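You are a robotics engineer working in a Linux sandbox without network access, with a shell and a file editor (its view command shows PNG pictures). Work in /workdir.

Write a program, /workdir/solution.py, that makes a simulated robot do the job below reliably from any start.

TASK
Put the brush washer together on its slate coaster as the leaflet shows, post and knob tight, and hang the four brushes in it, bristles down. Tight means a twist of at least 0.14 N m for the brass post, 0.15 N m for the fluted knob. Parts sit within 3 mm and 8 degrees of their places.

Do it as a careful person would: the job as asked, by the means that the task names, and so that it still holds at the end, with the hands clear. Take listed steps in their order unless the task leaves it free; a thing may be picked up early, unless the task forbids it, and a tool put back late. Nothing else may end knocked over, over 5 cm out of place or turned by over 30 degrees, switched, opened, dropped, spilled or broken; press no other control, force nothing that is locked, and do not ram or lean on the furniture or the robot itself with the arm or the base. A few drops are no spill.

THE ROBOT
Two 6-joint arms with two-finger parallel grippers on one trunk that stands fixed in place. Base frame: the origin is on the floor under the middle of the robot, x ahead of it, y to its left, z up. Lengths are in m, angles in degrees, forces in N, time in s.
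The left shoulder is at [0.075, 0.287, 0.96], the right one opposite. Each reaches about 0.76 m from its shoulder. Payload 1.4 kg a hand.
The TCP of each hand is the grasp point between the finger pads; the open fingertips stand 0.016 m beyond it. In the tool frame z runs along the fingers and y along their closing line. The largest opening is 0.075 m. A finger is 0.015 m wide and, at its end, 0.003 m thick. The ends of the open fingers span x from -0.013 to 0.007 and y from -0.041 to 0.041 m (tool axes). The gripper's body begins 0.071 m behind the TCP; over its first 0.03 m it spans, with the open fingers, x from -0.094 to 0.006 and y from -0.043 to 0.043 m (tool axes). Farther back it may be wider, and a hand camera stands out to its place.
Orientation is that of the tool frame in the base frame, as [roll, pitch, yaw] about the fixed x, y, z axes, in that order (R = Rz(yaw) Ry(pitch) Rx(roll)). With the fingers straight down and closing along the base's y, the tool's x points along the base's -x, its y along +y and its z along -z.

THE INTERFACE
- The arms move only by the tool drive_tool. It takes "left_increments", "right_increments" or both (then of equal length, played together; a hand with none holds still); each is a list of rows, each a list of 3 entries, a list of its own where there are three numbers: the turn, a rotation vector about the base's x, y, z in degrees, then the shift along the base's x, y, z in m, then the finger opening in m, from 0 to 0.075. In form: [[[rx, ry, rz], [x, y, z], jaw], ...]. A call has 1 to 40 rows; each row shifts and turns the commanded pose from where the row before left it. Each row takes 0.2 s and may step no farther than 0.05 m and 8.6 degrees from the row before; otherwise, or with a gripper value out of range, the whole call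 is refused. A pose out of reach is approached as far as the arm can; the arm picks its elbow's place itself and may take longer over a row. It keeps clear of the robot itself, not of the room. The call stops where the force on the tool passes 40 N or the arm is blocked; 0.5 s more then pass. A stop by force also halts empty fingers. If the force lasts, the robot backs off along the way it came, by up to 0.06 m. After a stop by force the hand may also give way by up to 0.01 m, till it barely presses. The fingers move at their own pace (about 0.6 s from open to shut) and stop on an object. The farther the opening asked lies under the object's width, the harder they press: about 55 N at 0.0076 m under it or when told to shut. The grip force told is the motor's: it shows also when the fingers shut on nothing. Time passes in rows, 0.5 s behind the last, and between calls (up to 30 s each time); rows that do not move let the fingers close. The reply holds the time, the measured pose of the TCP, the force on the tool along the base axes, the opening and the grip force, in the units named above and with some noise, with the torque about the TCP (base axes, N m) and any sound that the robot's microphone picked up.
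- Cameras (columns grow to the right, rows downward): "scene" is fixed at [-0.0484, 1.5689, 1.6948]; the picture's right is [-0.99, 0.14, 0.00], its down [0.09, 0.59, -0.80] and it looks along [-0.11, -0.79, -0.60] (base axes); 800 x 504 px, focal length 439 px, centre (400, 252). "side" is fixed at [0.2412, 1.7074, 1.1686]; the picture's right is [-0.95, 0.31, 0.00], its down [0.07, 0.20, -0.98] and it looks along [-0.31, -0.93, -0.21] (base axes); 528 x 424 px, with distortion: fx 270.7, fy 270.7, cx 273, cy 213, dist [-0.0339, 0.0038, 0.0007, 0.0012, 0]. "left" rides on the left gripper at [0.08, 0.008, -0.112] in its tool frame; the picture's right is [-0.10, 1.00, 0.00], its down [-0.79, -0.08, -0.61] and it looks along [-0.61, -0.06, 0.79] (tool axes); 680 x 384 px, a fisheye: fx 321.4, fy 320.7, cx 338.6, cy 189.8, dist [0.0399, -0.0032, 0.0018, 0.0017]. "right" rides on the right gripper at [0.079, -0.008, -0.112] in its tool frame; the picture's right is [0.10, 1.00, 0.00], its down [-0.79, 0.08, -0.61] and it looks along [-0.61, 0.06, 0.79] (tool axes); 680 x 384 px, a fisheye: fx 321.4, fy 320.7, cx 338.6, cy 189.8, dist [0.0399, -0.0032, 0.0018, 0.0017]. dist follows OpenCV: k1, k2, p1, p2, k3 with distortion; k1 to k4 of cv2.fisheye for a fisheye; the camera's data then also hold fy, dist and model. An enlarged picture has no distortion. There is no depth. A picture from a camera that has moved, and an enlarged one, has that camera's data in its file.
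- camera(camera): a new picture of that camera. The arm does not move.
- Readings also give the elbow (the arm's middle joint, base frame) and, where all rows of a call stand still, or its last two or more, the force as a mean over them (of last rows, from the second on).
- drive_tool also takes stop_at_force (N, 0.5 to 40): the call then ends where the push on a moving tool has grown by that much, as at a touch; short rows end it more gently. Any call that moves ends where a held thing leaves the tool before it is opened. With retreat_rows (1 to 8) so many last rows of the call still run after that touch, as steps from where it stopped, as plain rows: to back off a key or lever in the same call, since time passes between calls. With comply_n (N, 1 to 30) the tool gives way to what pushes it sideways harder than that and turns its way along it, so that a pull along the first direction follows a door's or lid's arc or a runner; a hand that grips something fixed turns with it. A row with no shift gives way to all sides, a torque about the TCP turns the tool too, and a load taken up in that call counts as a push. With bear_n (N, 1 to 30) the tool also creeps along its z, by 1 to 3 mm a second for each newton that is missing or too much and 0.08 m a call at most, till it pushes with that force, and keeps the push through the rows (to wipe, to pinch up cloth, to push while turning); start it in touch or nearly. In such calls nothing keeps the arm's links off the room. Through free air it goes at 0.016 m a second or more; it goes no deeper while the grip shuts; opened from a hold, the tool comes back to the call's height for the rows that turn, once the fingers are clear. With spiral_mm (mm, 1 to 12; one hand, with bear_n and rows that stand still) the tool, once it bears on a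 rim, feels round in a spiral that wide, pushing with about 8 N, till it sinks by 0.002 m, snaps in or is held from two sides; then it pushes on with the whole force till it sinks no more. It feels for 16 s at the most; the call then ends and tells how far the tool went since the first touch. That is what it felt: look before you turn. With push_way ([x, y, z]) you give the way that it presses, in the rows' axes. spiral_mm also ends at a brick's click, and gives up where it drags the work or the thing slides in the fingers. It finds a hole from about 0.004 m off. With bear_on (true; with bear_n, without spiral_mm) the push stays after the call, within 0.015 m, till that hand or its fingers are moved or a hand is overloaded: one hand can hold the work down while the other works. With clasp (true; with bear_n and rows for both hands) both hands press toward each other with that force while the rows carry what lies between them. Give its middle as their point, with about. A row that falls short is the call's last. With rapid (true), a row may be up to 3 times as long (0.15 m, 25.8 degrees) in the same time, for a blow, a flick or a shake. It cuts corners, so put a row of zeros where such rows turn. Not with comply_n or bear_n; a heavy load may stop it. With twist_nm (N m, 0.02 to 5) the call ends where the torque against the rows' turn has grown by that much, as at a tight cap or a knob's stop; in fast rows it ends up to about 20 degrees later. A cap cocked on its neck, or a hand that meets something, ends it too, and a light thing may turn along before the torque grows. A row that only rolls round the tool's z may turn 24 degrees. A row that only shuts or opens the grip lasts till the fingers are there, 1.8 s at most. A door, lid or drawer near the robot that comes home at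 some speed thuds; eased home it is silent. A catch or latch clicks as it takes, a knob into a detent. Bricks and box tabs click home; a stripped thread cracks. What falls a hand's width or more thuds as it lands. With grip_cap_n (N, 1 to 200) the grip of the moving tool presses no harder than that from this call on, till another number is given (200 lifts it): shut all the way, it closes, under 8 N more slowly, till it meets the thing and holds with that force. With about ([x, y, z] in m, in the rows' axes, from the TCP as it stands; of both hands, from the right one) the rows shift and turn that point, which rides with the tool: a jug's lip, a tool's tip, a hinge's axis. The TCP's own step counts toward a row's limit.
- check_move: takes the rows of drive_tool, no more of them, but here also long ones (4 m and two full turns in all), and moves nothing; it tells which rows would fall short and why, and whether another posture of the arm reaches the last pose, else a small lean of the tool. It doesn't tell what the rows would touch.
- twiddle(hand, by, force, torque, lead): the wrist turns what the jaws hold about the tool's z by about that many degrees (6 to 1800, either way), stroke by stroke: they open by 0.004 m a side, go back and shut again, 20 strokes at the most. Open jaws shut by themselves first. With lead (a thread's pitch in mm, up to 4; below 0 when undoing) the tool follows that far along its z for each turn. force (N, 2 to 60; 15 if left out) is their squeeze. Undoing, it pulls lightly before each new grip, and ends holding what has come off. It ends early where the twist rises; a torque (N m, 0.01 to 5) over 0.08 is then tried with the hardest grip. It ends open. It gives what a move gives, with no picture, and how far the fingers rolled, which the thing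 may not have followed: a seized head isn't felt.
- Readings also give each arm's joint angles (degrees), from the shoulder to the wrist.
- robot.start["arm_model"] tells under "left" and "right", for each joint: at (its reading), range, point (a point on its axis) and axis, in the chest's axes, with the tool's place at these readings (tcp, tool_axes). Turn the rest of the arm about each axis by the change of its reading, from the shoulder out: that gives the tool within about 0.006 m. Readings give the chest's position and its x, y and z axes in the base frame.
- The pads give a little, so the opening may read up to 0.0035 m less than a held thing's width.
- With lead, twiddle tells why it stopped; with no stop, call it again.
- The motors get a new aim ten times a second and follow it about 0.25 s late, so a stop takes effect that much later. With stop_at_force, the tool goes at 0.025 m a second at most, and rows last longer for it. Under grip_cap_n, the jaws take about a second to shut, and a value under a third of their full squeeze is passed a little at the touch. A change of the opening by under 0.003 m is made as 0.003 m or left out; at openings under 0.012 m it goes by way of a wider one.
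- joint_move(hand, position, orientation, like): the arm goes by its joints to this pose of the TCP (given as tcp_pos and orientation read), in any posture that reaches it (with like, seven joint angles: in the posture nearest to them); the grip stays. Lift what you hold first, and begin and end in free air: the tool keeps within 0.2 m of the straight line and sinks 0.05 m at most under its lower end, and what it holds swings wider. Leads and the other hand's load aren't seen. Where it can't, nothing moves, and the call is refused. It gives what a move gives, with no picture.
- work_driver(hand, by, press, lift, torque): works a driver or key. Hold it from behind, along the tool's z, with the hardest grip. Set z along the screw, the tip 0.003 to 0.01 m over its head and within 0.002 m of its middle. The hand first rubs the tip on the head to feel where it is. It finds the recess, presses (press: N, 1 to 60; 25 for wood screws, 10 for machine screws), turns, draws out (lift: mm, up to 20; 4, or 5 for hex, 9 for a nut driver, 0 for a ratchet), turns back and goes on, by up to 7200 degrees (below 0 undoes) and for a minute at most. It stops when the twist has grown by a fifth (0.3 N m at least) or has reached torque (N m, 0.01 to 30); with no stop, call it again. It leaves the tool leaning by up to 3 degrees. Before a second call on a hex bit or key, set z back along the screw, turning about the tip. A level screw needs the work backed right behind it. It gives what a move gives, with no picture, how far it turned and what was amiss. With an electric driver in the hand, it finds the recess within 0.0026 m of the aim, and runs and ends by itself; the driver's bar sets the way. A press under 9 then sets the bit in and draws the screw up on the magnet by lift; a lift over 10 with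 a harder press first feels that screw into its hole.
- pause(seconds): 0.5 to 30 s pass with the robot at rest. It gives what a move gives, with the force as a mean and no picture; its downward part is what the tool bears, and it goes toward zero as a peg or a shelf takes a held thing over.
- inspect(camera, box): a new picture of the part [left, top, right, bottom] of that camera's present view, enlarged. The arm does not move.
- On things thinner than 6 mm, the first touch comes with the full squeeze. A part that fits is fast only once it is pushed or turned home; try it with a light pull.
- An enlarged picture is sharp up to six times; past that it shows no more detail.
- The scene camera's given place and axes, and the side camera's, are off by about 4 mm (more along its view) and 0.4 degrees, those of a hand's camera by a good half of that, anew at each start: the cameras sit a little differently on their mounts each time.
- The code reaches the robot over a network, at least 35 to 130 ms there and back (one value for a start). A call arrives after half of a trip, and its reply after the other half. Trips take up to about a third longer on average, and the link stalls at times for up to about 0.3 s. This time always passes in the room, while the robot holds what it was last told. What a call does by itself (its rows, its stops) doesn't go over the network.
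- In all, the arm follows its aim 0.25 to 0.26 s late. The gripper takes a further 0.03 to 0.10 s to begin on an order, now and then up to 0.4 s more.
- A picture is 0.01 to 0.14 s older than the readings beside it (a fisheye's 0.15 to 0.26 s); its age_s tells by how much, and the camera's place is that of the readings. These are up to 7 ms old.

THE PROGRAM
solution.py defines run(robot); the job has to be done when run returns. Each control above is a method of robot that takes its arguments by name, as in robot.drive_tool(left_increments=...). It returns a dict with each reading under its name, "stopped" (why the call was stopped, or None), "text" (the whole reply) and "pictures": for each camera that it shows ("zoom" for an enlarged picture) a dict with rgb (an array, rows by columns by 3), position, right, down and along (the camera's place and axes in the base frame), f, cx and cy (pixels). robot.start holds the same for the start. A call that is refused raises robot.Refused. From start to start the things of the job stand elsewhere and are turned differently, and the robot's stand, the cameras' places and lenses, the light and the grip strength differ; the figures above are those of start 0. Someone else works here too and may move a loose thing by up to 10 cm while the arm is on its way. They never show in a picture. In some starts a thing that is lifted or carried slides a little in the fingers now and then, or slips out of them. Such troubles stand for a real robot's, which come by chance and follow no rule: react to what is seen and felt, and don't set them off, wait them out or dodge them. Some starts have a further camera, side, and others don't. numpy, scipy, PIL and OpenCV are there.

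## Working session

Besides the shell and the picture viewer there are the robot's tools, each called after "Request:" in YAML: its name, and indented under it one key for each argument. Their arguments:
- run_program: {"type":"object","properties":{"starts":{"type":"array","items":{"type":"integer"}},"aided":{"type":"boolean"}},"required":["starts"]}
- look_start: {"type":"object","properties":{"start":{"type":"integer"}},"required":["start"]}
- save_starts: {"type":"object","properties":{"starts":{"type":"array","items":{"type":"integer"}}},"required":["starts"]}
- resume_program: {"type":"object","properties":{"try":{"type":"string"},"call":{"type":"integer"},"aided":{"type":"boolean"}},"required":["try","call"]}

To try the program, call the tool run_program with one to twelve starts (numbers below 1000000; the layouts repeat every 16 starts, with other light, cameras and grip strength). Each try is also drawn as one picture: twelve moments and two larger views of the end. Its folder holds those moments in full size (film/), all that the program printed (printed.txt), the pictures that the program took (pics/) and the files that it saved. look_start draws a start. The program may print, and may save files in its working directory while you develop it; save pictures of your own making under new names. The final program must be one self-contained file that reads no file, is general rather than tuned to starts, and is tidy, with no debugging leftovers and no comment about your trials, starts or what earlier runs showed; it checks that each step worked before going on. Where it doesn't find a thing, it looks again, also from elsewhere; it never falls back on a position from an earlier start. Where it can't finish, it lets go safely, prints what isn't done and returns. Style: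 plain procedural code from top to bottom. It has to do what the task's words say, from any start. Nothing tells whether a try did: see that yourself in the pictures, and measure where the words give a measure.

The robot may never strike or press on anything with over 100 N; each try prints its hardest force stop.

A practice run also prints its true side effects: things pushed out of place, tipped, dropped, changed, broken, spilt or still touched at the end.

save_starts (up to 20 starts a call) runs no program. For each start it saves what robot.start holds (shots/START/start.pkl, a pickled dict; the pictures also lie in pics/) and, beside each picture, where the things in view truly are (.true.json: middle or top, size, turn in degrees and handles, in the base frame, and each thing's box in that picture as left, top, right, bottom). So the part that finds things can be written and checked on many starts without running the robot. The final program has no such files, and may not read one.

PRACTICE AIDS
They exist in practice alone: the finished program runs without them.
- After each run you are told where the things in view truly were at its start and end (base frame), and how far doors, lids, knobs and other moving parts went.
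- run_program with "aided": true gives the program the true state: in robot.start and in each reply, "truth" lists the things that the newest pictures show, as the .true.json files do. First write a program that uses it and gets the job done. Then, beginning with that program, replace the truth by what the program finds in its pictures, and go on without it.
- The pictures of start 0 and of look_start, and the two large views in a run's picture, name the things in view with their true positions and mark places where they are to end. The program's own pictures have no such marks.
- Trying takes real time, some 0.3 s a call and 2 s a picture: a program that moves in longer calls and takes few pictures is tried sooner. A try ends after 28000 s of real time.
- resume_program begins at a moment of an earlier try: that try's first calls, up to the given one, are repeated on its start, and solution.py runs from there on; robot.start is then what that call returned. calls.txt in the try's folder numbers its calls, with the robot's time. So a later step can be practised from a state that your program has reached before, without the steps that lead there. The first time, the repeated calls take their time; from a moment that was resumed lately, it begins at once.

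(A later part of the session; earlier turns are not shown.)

Request:
run_program:
  starts: [212,213,214,215,216,217,218,219,220,221,222,223]
  aided: false

```text
start 212: the program ran to its end; ended at 918 s after 615 calls; force stops 0; side effects: none; picture: runs/038_start212/film.png
truly, at the start (base frame, m): slate coaster middle [0.385, 0.06, 0.751], turned -43.0 degrees; steel rinsing pot middle [0.331, 0.241, 0.768], turned 101.0 degrees; sieve plate middle [0.472, 0.268, 0.76], turned 76.0 degrees; brush holder middle [0.361, 0.384, 0.751], turned 165.0 degrees; wash brush middle [0.554, -0.111, 0.76], turned -92.0 degrees; wash brush middle [0.552, -0.154, 0.76], turned -92.0 degrees; wash brush middle [0.55, -0.198, 0.76], turned -92.0 degrees; wash brush middle [0.548, -0.242, 0.76], turned -92.0 degrees; brass post middle [0.522, 0.371, 0.788], turned -130.0 degrees; fluted knob middle [0.601, -0.001, 0.749], turned 171.0 degrees; post block middle [0.522, 0.371, 0.752], turned -130.0 degrees; leaflet middle [0.717, 0.271, 0.873], turned -91.0 degrees; brush rest middle [0.551, -0.176, 0.751], turned -2.0 degrees
truly, at the end (base frame, m): slate coaster middle [0.385, 0.06, 0.751], turned -44.0 degrees; steel rinsing pot middle [0.385, 0.059, 0.784], turned 31.0 degrees; sieve plate middle [0.385, 0.059, 0.78], turned -22.0 degrees; brush holder middle [0.385, 0.06, 0.863], turned -98.0 degrees; wash brush middle [0.381, 0.031, 0.872], turned -138.0 degrees; wash brush middle [0.358, 0.063, 0.872], turned -152.0 degrees; wash brush middle [0.388, 0.088, 0.872], turned -128.0 degrees; wash brush middle [0.413, 0.056, 0.872], turned -68.0 degrees; brass post middle [0.385, 0.059, 0.842], turned 108.0 degrees; fluted knob middle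 [0.385, 0.059, 0.883], turned -56.0 degrees; post block middle [0.518, 0.369, 0.752], turned -130.0 degrees
sieve: the sieve is not where it was
The brush washer is together and the four brushes hang in it.

start 213: the program ran to its end; ended at 760 s after 507 calls; force stops 0; side effects: none; picture: runs/038_start213/film.png
truly, at the start (base frame, m): slate coaster middle [0.384, 0.067, 0.751], turned -92.0 degrees; steel rinsing pot middle [0.309, 0.235, 0.768], turned 4.0 degrees; sieve plate middle [0.512, 0.232, 0.76], turned -8.0 degrees; brush holder middle [0.455, 0.458, 0.751], turned -123.0 degrees; wash brush middle [0.378, -0.152, 0.76], turned -122.0 degrees; wash brush middle [0.355, -0.189, 0.76], turned -122.0 degrees; wash brush middle [0.332, -0.227, 0.76], turned -122.0 degrees; wash brush middle [0.309, -0.264, 0.76], turned -122.0 degrees; brass post middle [0.51, 0.36, 0.788], turned -90.0 degrees; fluted knob middle [0.52, -0.063, 0.749], turned -55.0 degrees; brush rest middle [0.343, -0.208, 0.751], turned -32.0 degrees; post block middle [0.51, 0.36, 0.752], turned -90.0 degrees; leaflet middle [0.766, 0.253, 0.873], turned -86.0 degrees
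truly, at the end (base frame, m): slate coaster middle [0.384, 0.067, 0.751], turned -93.0 degrees; steel rinsing pot middle [0.384, 0.067, 0.784], turned 117.0 degrees; sieve plate middle [0.384, 0.067, 0.78], turned 77.0 degrees; brush holder middle [0.384, 0.067, 0.863], turned 152.0 degrees; wash brush middle [0.396, 0.092, 0.872], turned -43.0 degrees; wash brush middle [0.409, 0.054, 0.872], turned -52.0 degrees; wash brush middle [0.37, 0.042, 0.872], turned -71.0 degrees; wash brush middle [0.36, 0.079, 0.872], turned -62.0 degrees; brass post middle [0.384, 0.067, 0.842], turned -59.0 degrees; fluted knob middle [0.384, 0.067, 0.883], turned -77.0 degrees; post block middle [0.503, 0.36, 0.752], turned -90.0 degrees; brush rest middle [0.343, -0.206, 0.751], turned -31.0 degrees
The brush washer is together and the four brushes hang in it.

start 214: the program ran to its end; ended at 777 s after 538 calls; force stops 0; side effects: none; picture: runs/038_start214/film.png
truly, at the start (base frame, m): slate coaster middle [0.47, -0.202, 0.751], turned -4.0 degrees; steel rinsing pot middle [0.277, -0.153, 0.768], turned -99.0 degrees; sieve plate middle [0.407, 0.01, 0.76], turned -104.0 degrees; brush holder middle [0.288, 0.088, 0.751], turned -81.0 degrees; wash brush middle [0.432, -0.369, 0.76], turned -87.0 degrees; wash brush middle [0.434, -0.413, 0.76], turned -87.0 degrees; wash brush middle [0.436, -0.457, 0.76], turned -87.0 degrees; wash brush middle [0.438, -0.501, 0.76], turned -87.0 degrees; brass post middle [0.558, 0.105, 0.788], turned -87.0 degrees; fluted knob middle [0.313, -0.326, 0.749], turned 98.0 degrees; brush rest middle [0.435, -0.435, 0.751], turned 3.0 degrees; post block middle [0.558, 0.105, 0.752], turned -87.0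 degrees
truly, at the end (base frame, m): slate coaster middle [0.47, -0.201, 0.751], turned -4.0 degrees; steel rinsing pot middle [0.469, -0.202, 0.784], turned 175.0 degrees; sieve plate middle [0.469, -0.202, 0.78], turned -169.0 degrees; brush holder middle [0.469, -0.202, 0.863], turned 44.0 degrees; wash brush middle [0.489, -0.222, 0.872], turned -49.0 degrees; wash brush middle [0.449, -0.221, 0.872], turned -50.0 degrees; wash brush middle [0.45, -0.181, 0.872], turned -83.0 degrees; wash brush middle [0.489, -0.182, 0.872], turned -84.0 degrees; brass post middle [0.469, -0.202, 0.842], turned -175.0 degrees; fluted knob middle [0.469, -0.202, 0.883], turned -72.0 degrees; brush rest middle [0.435, -0.436, 0.751], turned 3.0 degrees
sieve: the sieve is not where it was
The brush washer is together and the four brushes hang in it.

start 215: the program ran to its end; ended at 839 s after 582 calls; force stops 0; side effects: none; picture: runs/038_start215/film.png
truly, at the start (base frame, m): slate coaster middle [0.467, -0.032, 0.751], turned 180.0 degrees; steel rinsing pot middle [0.371, 0.253, 0.768], turned 32.0 degrees; sieve plate middle [0.547, 0.211, 0.76], turned -128.0 degrees; brush holder middle [0.451, 0.492, 0.751], turned -68.0 degrees; wash brush middle [0.412, -0.22, 0.76], turned -84.0 degrees; wash brush middle [0.417, -0.264, 0.76], turned -84.0 degrees; wash brush middle [0.422, -0.307, 0.76], turned -84.0 degrees; wash brush middle [0.426, -0.351, 0.76], turned -84.0 degrees; brass post middle [0.584, 0.377, 0.788], turned -122.0 degrees; fluted knob middle [0.606, 0.08, 0.749], turned -14.0 degrees; brush rest middle [0.419, -0.286, 0.751], turned 6.0 degrees; post block middle [0.584, 0.377, 0.752], turned -122.0 degrees
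truly, at the end (base frame, m): slate coaster middle [0.467, -0.032, 0.751], turned 180.0 degrees; steel rinsing pot middle [0.466, -0.032, 0.784], turned -5.0 degrees; sieve plate middle [0.467, -0.032, 0.78], turned -163.0 degrees; brush holder middle [0.466, -0.032, 0.863], turned 70.0 degrees; wash brush middle [0.476, -0.005, 0.872], turned -55.0 degrees; wash brush middle [0.492, -0.041, 0.872], turned -62.0 degrees; wash brush middle [0.456, -0.059, 0.872], turned -43.0 degrees; wash brush middle [0.44, -0.022, 0.872], turned -81.0 degrees; brass post middle [0.466, -0.032, 0.842], turned 168.0 degrees; fluted knob middle [0.466, -0.032, 0.883], turned 139.0 degrees; brush rest middle [0.42, -0.287, 0.751], turned 5.0 degrees; post block middle [0.578, 0.376, 0.752], turned -122.0 degrees
The brush washer is together and the four brushes hang in it.

start 216: the program ran to its end; ended at 807 s after 526 calls; force stops 0; side effects: none; picture: runs/038_start216/film.png
truly, at the start (base frame, m): slate coaster middle [0.429, 0.033, 0.751], turned 65.0 degrees; steel rinsing pot middle [0.245, 0.229, 0.768], turned 127.0 degrees; sieve plate middle [0.381, 0.319, 0.76], turned -100.0 degrees; brush holder middle [0.346, 0.621, 0.751], turned -39.0 degrees; wash brush middle [0.449, -0.11, 0.76], turned -107.0 degrees; wash brush middle [0.436, -0.152, 0.76], turned -107.0 degrees; wash brush middle [0.423, -0.194, 0.76], turned -107.0 degrees; wash brush middle [0.41, -0.236, 0.76], turned -107.0 degrees; brass post middle [0.414, 0.442, 0.788], turned -57.0 degrees; fluted knob middle [0.213, 0.088, 0.749], turned -9.0 degrees; post block middle [0.414, 0.442, 0.752], turned -57.0 degrees; brush rest middle [0.429, -0.173, 0.751],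 turned -17.0 degrees; leaflet middle [0.628, 0.416, 0.873], turned -78.0 degrees
truly, at the end (base frame, m): slate coaster middle [0.429, 0.033, 0.751], turned 65.0 degrees; steel rinsing pot middle [0.428, 0.033, 0.784], turned 18.0 degrees; sieve plate middle [0.428, 0.034, 0.78], turned 143.0 degrees; brush holder middle [0.429, 0.033, 0.863], turned 27.0 degrees; wash brush middle [0.416, 0.058, 0.872], turned -66.0 degrees; wash brush middle [0.404, 0.02, 0.872], turned -51.0 degrees; wash brush middle [0.441, 0.008, 0.872], turned -65.0 degrees; wash brush middle [0.453, 0.046, 0.872], turned -48.0 degrees; brass post middle [0.428, 0.033, 0.842], turned 168.0 degrees; fluted knob middle [0.428, 0.033, 0.883], turned 58.0 degrees; post block middle [0.409, 0.44, 0.752], turned -57.0 degrees; leaflet middle [0.628, 0.416, 0.873], turned -78.0 degrees; brush rest middle [0.429, -0.172, 0.751], turned -16.0 degrees
pot: stopped in row 3 (right hand): the held thing left the tool; the commanded pose is now the measured one
The brush washer is together and the four brushes hang in it.

start 217: the program ran to its end; ended at 862 s after 627 calls; force stops 0; side effects: none; picture: runs/038_start217/film.png
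truly, at the start (base frame, m): slate coaster middle [0.446, 0.059, 0.751], turned 129.0 degrees; steel rinsing pot middle [0.361, 0.238, 0.768], turned 49.0 degrees; sieve plate middle [0.612, 0.12, 0.76], turned 94.0 degrees; brush holder middle [0.455, 0.469, 0.751], turned -110.0 degrees; wash brush middle [0.418, -0.212, 0.76], turned -65.0 degrees; wash brush middle [0.436, -0.252, 0.76], turned -65.0 degrees; wash brush middle [0.455, -0.292, 0.76], turned -65.0 degrees; wash brush middle [0.473, -0.332, 0.76], turned -65.0 degrees; brass post middle [0.484, 0.354, 0.788], turned -105.0 degrees; fluted knob middle [0.638, -0.052, 0.749], turned -134.0 degrees; brush rest middle [0.446, -0.272, 0.751], turned 25.0 degrees; post block middle [0.484, 0.354, 0.752], turned -105.0 degrees
truly, at the end (base frame, m): slate coaster middle [0.446, 0.059, 0.751], turned 128.0 degrees; steel rinsing pot middle [0.446, 0.06, 0.784], turned -26.0 degrees; sieve plate middle [0.446, 0.06, 0.78], turned 26.0 degrees; brush holder middle [0.445, 0.061, 0.863], turned -1.0 degrees; wash brush middle [0.473, 0.061, 0.872], turned -47.0 degrees; wash brush middle [0.417, 0.061, 0.872], turned -68.0 degrees; wash brush middle [0.445, 0.033, 0.872], turned -40.0 degrees; wash brush middle [0.446, 0.088, 0.872], turned -63.0 degrees; brass post middle [0.446, 0.06, 0.842], turned 128.0 degrees; fluted knob middle [0.446, 0.06, 0.883], turned 18.0 degrees; post block middle [0.479, 0.354, 0.752], turned -105.0 degrees; brush rest middle [0.446, -0.273, 0.751], turned 24.0 degrees
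pot: the pot is not where it was
The brush washer is together and the four brushes hang in it.

start 218: the program ran to its end; ended at 854 s after 584 calls; force stops 0; side effects: none; picture: runs/038_start218/film.png
truly, at the start (base frame, m): slate coaster middle [0.486, 0.087, 0.751], turned 127.0 degrees; steel rinsing pot middle [0.352, 0.265, 0.768], turned -125.0 degrees; sieve plate middle [0.498, 0.274, 0.76], turned -74.0 degrees; brush holder middle [0.41, 0.515, 0.751], turned 174.0 degrees; wash brush middle [0.504, -0.098, 0.76], turned -104.0 degrees; wash brush middle [0.493, -0.141, 0.76], turned -104.0 degrees; wash brush middle [0.482, -0.183, 0.76], turned -104.0 degrees; wash brush middle [0.471, -0.226, 0.76], turned -104.0 degrees; brass post middle [0.407, 0.41, 0.788], turned -73.0 degrees; fluted knob middle [0.315, 0.061, 0.749], turned -145.0 degrees; post block middle [0.407, 0.41, 0.752], turned -73.0 degrees; brush rest middle [0.487, -0.162, 0.751], turned -14.0 degrees
truly, at the end (base frame, m): slate coaster middle [0.486, 0.086, 0.751], turned 127.0 degrees; steel rinsing pot middle [0.486, 0.086, 0.784], turned 84.0 degrees; sieve plate middle [0.486, 0.086, 0.78], turned 128.0 degrees; brush holder middle [0.485, 0.086, 0.863], turned -158.0 degrees; wash brush middle [0.511, 0.097, 0.872], turned -92.0 degrees; wash brush middle [0.459, 0.076, 0.872], turned -83.0 degrees; wash brush middle [0.496, 0.06, 0.872], turned -69.0 degrees; wash brush middle [0.474, 0.112, 0.872], turned -53.0 degrees; brass post middle [0.486, 0.086, 0.842], turned 54.0 degrees; fluted knob middle [0.486, 0.086, 0.883], turned -68.0 degrees; post block middle [0.404, 0.41, 0.752], turned -73.0 degrees
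sieve: stopped in row 4 (left hand): the held thing left the tool; the commanded pose is now the measured one
The brush washer is together and the four brushes hang in it.

start 219: the program ran to its end; ended at 800 s after 564 calls; force stops 0; side effects: none; picture: runs/038_start219/film.png
truly, at the start (base frame, m): slate coaster middle [0.392, -0.021, 0.751], turned -168.0 degrees; steel rinsing pot middle [0.224, 0.271, 0.768], turned 71.0 degrees; sieve plate middle [0.399, 0.2, 0.76], turned -89.0 degrees; brush holder middle [0.416, 0.463, 0.751], turned 37.0 degrees; wash brush middle [0.422, -0.223, 0.76], turned -105.0 degrees; wash brush middle [0.411, -0.266, 0.76], turned -105.0 degrees; wash brush middle [0.399, -0.308, 0.76], turned -105.0 degrees; wash brush middle [0.388, -0.351, 0.76], turned -105.0 degrees; brass post middle [0.513, 0.256, 0.788], turned -115.0 degrees; fluted knob middle [0.312, 0.115, 0.749], turned 156.0 degrees; brush rest middle [0.405, -0.287, 0.751], turned -15.0 degrees; post block middle [0.513, 0.256, 0.752], turned -115.0 degrees; leaflet middle [0.682, 0.293, 0.873], turned -87.0 degrees
truly, at the end (base frame, m): slate coaster middle [0.392, -0.021, 0.751], turned -168.0 degrees; steel rinsing pot middle [0.392, -0.021, 0.784], turned -43.0 degrees; sieve plate middle [0.392, -0.021, 0.78], turned -171.0 degrees; brush holder middle [0.392, -0.021, 0.863], turned 120.0 degrees; wash brush middle [0.377, 0.004, 0.872], turned -22.0 degrees; wash brush middle [0.416, -0.007, 0.872], turned -71.0 degrees; wash brush middle [0.405, -0.045, 0.872], turned -32.0 degrees; wash brush middle [0.367, -0.034, 0.872], turned -97.0 degrees; brass post middle [0.392, -0.021, 0.842], turned 101.0 degrees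; fluted knob middle [0.392, -0.021, 0.883], turned -92.0 degrees; brush rest middle [0.405, -0.286, 0.751], turned -14.0 degrees; post block middle [0.507, 0.258, 0.752], turned -115.0 degrees
sieve: the sieve is not where it was
The brush washer is together and the four brushes hang in it.

start 220: the program ran to its end; ended at 895 s after 628 calls; force stops 0; side effects: none; picture: runs/038_start220/film.png
truly, at the start (base frame, m): slate coaster middle [0.455, -0.025, 0.751], turned 94.0 degrees; steel rinsing pot middle [0.358, 0.245, 0.768], turned -5.0 degrees; sieve plate middle [0.5, 0.206, 0.76], turned -160.0 degrees; brush holder middle [0.572, 0.521, 0.751], turned -167.0 degrees; wash brush middle [0.451, -0.188, 0.76], turned -83.0 degrees; wash brush middle [0.456, -0.232, 0.76], turned -83.0 degrees; wash brush middle [0.461, -0.275, 0.76], turned -83.0 degrees; wash brush middle [0.467, -0.319, 0.76], turned -83.0 degrees; brass post middle [0.42, 0.421, 0.788], turned -115.0 degrees; fluted knob middle [0.558, 0.062, 0.749], turned -175.0 degrees; post block middle [0.42, 0.421, 0.752], turned -115.0 degrees; brush rest middle [0.459, -0.253, 0.751], turned 7.0 degrees
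truly, at the end (base frame, m): slate coaster middle [0.455, -0.025, 0.751], turned 94.0 degrees; steel rinsing pot middle [0.455, -0.024, 0.784], turned 167.0 degrees; sieve plate middle [0.455, -0.025, 0.78], turned 17.0 degrees; brush holder middle [0.456, -0.024, 0.863], turned 175.0 degrees; wash brush middle [0.483, -0.026, 0.872], turned -85.0 degrees; wash brush middle [0.453, -0.051, 0.872], turned -69.0 degrees; wash brush middle [0.428, -0.021, 0.872], turned -87.0 degrees; wash brush middle [0.458, 0.004, 0.872], turned -80.0 degrees; brass post middle [0.455, -0.024, 0.842], turned 15.0 degrees; fluted knob middle [0.455, -0.024, 0.883], turned -170.0 degrees; post block middle [0.416, 0.419, 0.752], turned -115.0 degrees; brush rest middle [0.458, -0.253, 0.751], turned 7.0 degrees
The brush washer is together and the four brushes hang in it.

start 221: the program ran to its end; ended at 830 s after 578 calls; force stops 0; side effects: none; picture: runs/038_start221/film.png
truly, at the start (base frame, m): slate coaster middle [0.529, -0.11, 0.751], turned -69.0 degrees; steel rinsing pot middle [0.494, 0.204, 0.768], turned -176.0 degrees; sieve plate middle [0.477, 0.071, 0.76], turned 175.0 degrees; brush holder middle [0.433, 0.336, 0.751], turned 164.0 degrees; wash brush middle [0.396, -0.26, 0.76], turned -97.0 degrees; wash brush middle [0.391, -0.304, 0.76], turned -97.0 degrees; wash brush middle [0.386, -0.347, 0.76], turned -97.0 degrees; wash brush middle [0.381, -0.391, 0.76], turned -97.0 degrees; brass post middle [0.59, 0.235, 0.788], turned -83.0 degrees; fluted knob middle [0.563, 0.078, 0.749], turned -44.0 degrees; brush rest middle [0.389, -0.325, 0.751], turned -7.0 degrees; post block middle [0.59, 0.235, 0.752], turned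 -83.0 degrees
truly, at the end (base frame, m): slate coaster middle [0.53, -0.11, 0.751], turned -69.0 degrees; steel rinsing pot middle [0.529, -0.109, 0.784], turned 100.0 degrees; sieve plate middle [0.529, -0.11, 0.78], turned 89.0 degrees; brush holder middle [0.529, -0.109, 0.863], turned -123.0 degrees; wash brush middle [0.544, -0.085, 0.872], turned -62.0 degrees; wash brush middle [0.552, -0.124, 0.872], turned -76.0 degrees; wash brush middle [0.505, -0.094, 0.872], turned -73.0 degrees; wash brush middle [0.513, -0.132, 0.872], turned -58.0 degrees; brass post middle [0.529, -0.109, 0.842], turned 175.0 degrees; fluted knob middle [0.529, -0.109, 0.883], turned 66.0 degrees; brush rest middle [0.388, -0.323, 0.751], turned -6.0 degrees
The brush washer is together and the four brushes hang in it.

start 222: the program ran to its end; ended at 850 s after 584 calls; force stops 0; side effects: none; picture: runs/038_start222/film.png
truly, at the start (base frame, m): slate coaster middle [0.475, 0.067, 0.751], turned 7.0 degrees; steel rinsing pot middle [0.331, 0.259, 0.768], turned 78.0 degrees; sieve plate middle [0.56, 0.258, 0.76], turned -155.0 degrees; brush holder middle [0.39, 0.461, 0.751], turned 112.0 degrees; wash brush middle [0.487, -0.151, 0.76], turned -69.0 degrees; wash brush middle [0.503, -0.192, 0.76], turned -69.0 degrees; wash brush middle [0.519, -0.233, 0.76], turned -69.0 degrees; wash brush middle [0.535, -0.274, 0.76], turned -69.0 degrees; brass post middle [0.416, 0.361, 0.788], turned -98.0 degrees; fluted knob middle [0.422, -0.068, 0.749], turned 49.0 degrees; post block middle [0.416, 0.361, 0.752], turned -98.0 degrees; brush rest middle [0.511, -0.213, 0.751], turned 21.0 degrees
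truly, at the end (base frame, m): slate coaster middle [0.475, 0.067, 0.751], turned 7.0 degrees; steel rinsing pot middle [0.475, 0.068, 0.784], turned -2.0 degrees; sieve plate middle [0.475, 0.067, 0.78], turned 119.0 degrees; brush holder middle [0.475, 0.067, 0.863], turned -150.0 degrees; wash brush middle [0.461, 0.092, 0.872], turned -113.0 degrees; wash brush middle [0.451, 0.054, 0.872], turned 22.0 degrees; wash brush middle [0.488, 0.043, 0.872], turned -73.0 degrees; wash brush middle [0.499, 0.081, 0.872], turned -60.0 degrees; brass post middle [0.475, 0.068, 0.842], turned 132.0 degrees; fluted knob middle [0.475, 0.068, 0.883], turned -161.0 degrees; post block middle [0.409, 0.361, 0.752], turned -98.0 degrees; brush rest middle [0.51, -0.211, 0.751], turned 22.0 degrees
The brush washer is together and the four brushes hang in it.

start 223: the program ran to its end; ended at 874 s after 557 calls; force stops 0; side effects: none; picture: runs/038_start223/film.png
truly, at the start (base frame, m): slate coaster middle [0.425, 0.005, 0.751], turned -106.0 degrees; steel rinsing pot middle [0.228, 0.175, 0.768], turned -58.0 degrees; sieve plate middle [0.378, 0.208, 0.76], turned -12.0 degrees; brush holder middle [0.212, 0.33, 0.751], turned -174.0 degrees; wash brush middle [0.449, -0.187, 0.76], turned -114.0 degrees; wash brush middle [0.431, -0.227, 0.76], turned -114.0 degrees; wash brush middle [0.413, -0.268, 0.76], turned -114.0 degrees; wash brush middle [0.395, -0.308, 0.76], turned -114.0 degrees; brass post middle [0.331, 0.32, 0.788], turned -115.0 degrees; fluted knob middle [0.254, 0.021, 0.749], turned -88.0 degrees; post block middle [0.331, 0.32, 0.752], turned -115.0 degrees; brush rest middle [0.422, -0.248, 0.751], turned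 -24.0 degrees; leaflet middle [0.652, 0.227, 0.873], turned -85.0 degrees
truly, at the end (base frame, m): slate coaster middle [0.425, 0.005, 0.751], turned -107.0 degrees; steel rinsing pot middle [0.426, 0.004, 0.784], turned 134.0 degrees; sieve plate middle [0.426, 0.004, 0.78], turned -159.0 degrees; brush holder middle [0.426, 0.004, 0.863], turned -166.0 degrees; wash brush middle [0.432, -0.023, 0.872], turned -39.0 degrees; wash brush middle [0.399, -0.002, 0.872], turned -72.0 degrees; wash brush middle [0.42, 0.032, 0.872], turned -40.0 degrees; wash brush middle [0.454, 0.012, 0.872], turned -48.0 degrees; brass post middle [0.426, 0.004, 0.842], turned 54.0 degrees; fluted knob middle [0.426, 0.004, 0.883], turned -47.0 degrees; post block middle [0.327, 0.32, 0.752], turned -115.0 degrees; brush rest middle [0.421, -0.248, 0.751], turned -25.0 degrees
The brush washer is together and the four brushes hang in it.
```

```bash
cd /workdir && cp solution.py final_038.py && ls runs/038_start216 runs/038_start216/film | head -40 && cat mont.py && python3 -c "
from PIL import Image
print(Image.open('runs/038_start216/film.png').size)"
```

```text
runs/038_start216:
calls.txt
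film
film.png
pics
printed.txt
solution.py

runs/038_start216/film:
00_0s.png
01_35s.png
02_62s.png
03_102s.png
04_146s.png
05_204s.png
06_254s.png
07_355s.png
08_488s.png
09_645s.png
10_721s.png
11_807s.png
import sys
from PIL import Image,ImageDraw
def mont(files,cols,w,out='m.png',rot=0):
    ims=[Image.open(f).convert('RGB') for f in files]
    ims=[im.resize((w,int(im.height*w/im.width)),Image.LANCZOS).rotate(rot) for im in ims]
    hs=[max(im.height for im in ims[i:i+cols]) for i in range(0,len(ims),cols)]
    W=Image.new('RGB',(cols*w,sum(hs)))
    for i,im in enumerate(ims):
        ImageDraw.Draw(im).text((3,3),files[i].split('/')[-1],fill=(255,255,0))
        W.paste(im,(i%cols*w,sum(hs[:i//cols])))
    W.save(out)
if __name__=='__main__':
    mont(sys.argv[4:],int(sys.argv[1]),int(sys.argv[2]),rot=int(sys.argv[3]))
(1280, 1000)
```

View /workdir/runs/038_start216/film.png

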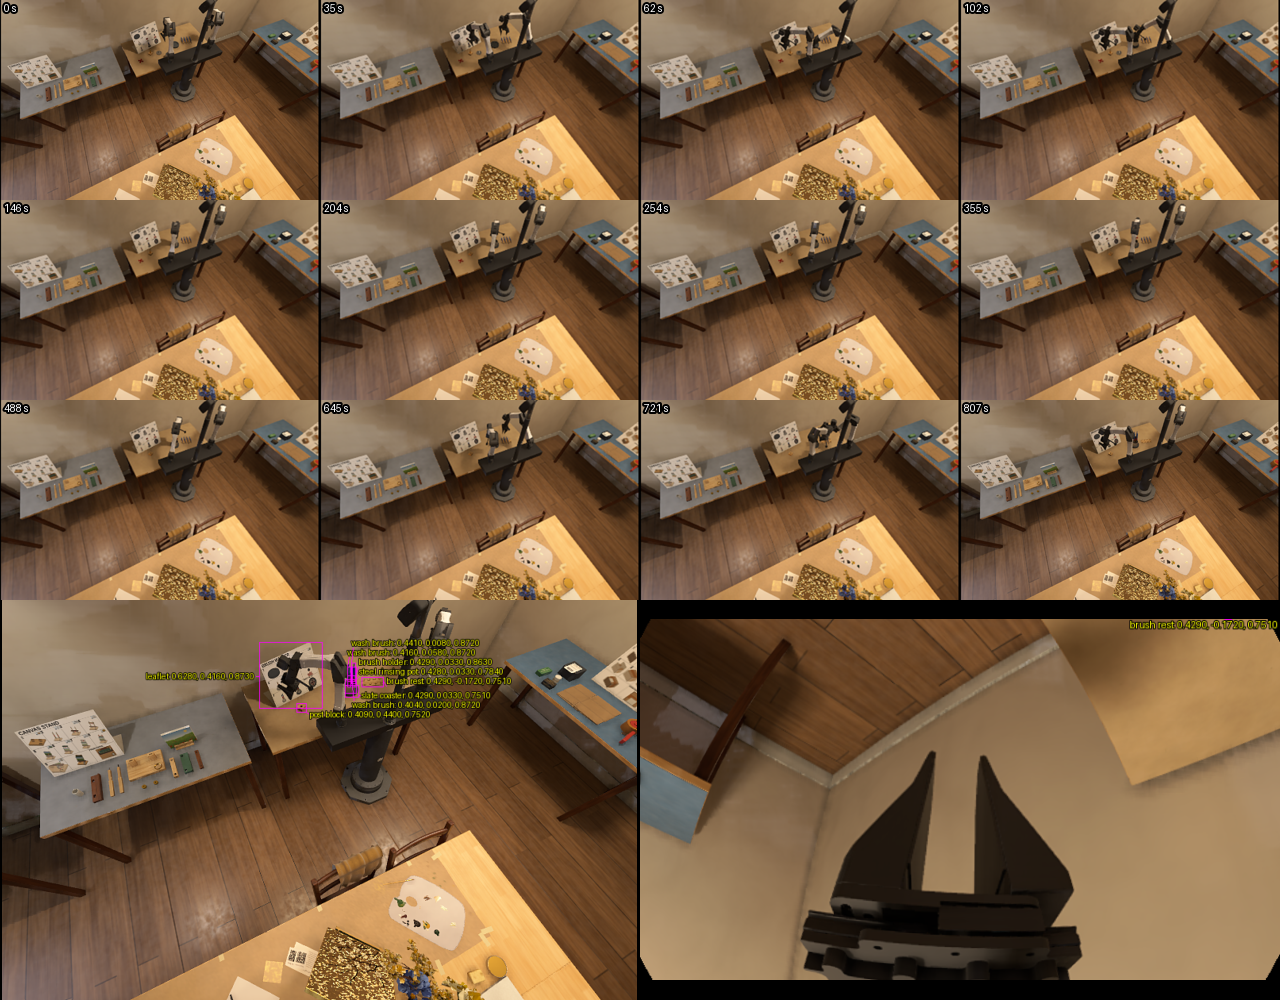

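```bash
cd /workdir && files=""; for s in $(seq 212 223); do f=$(ls runs/038_start$s/pics/*zoom*.png 2>/dev/null | sort -V | tail -1); files="$files $f"; done; echo $files | tr ' ' '\n' | head -3; python3 mont.py 4 380 180 $files; tail -5 runs/038_start216/calls.txt | cut -c1-250
```

```text
runs/038_start212/pics/668_zoom.png
runs/038_start213/pics/556_zoom.png
runs/038_start214/pics/588_zoom.png
522 795.3 s drive_tool
523 796.3 s drive_tool
524 796.7 s inspect
525 801.2 s drive_tool
526 806.7 s drive_tool
```

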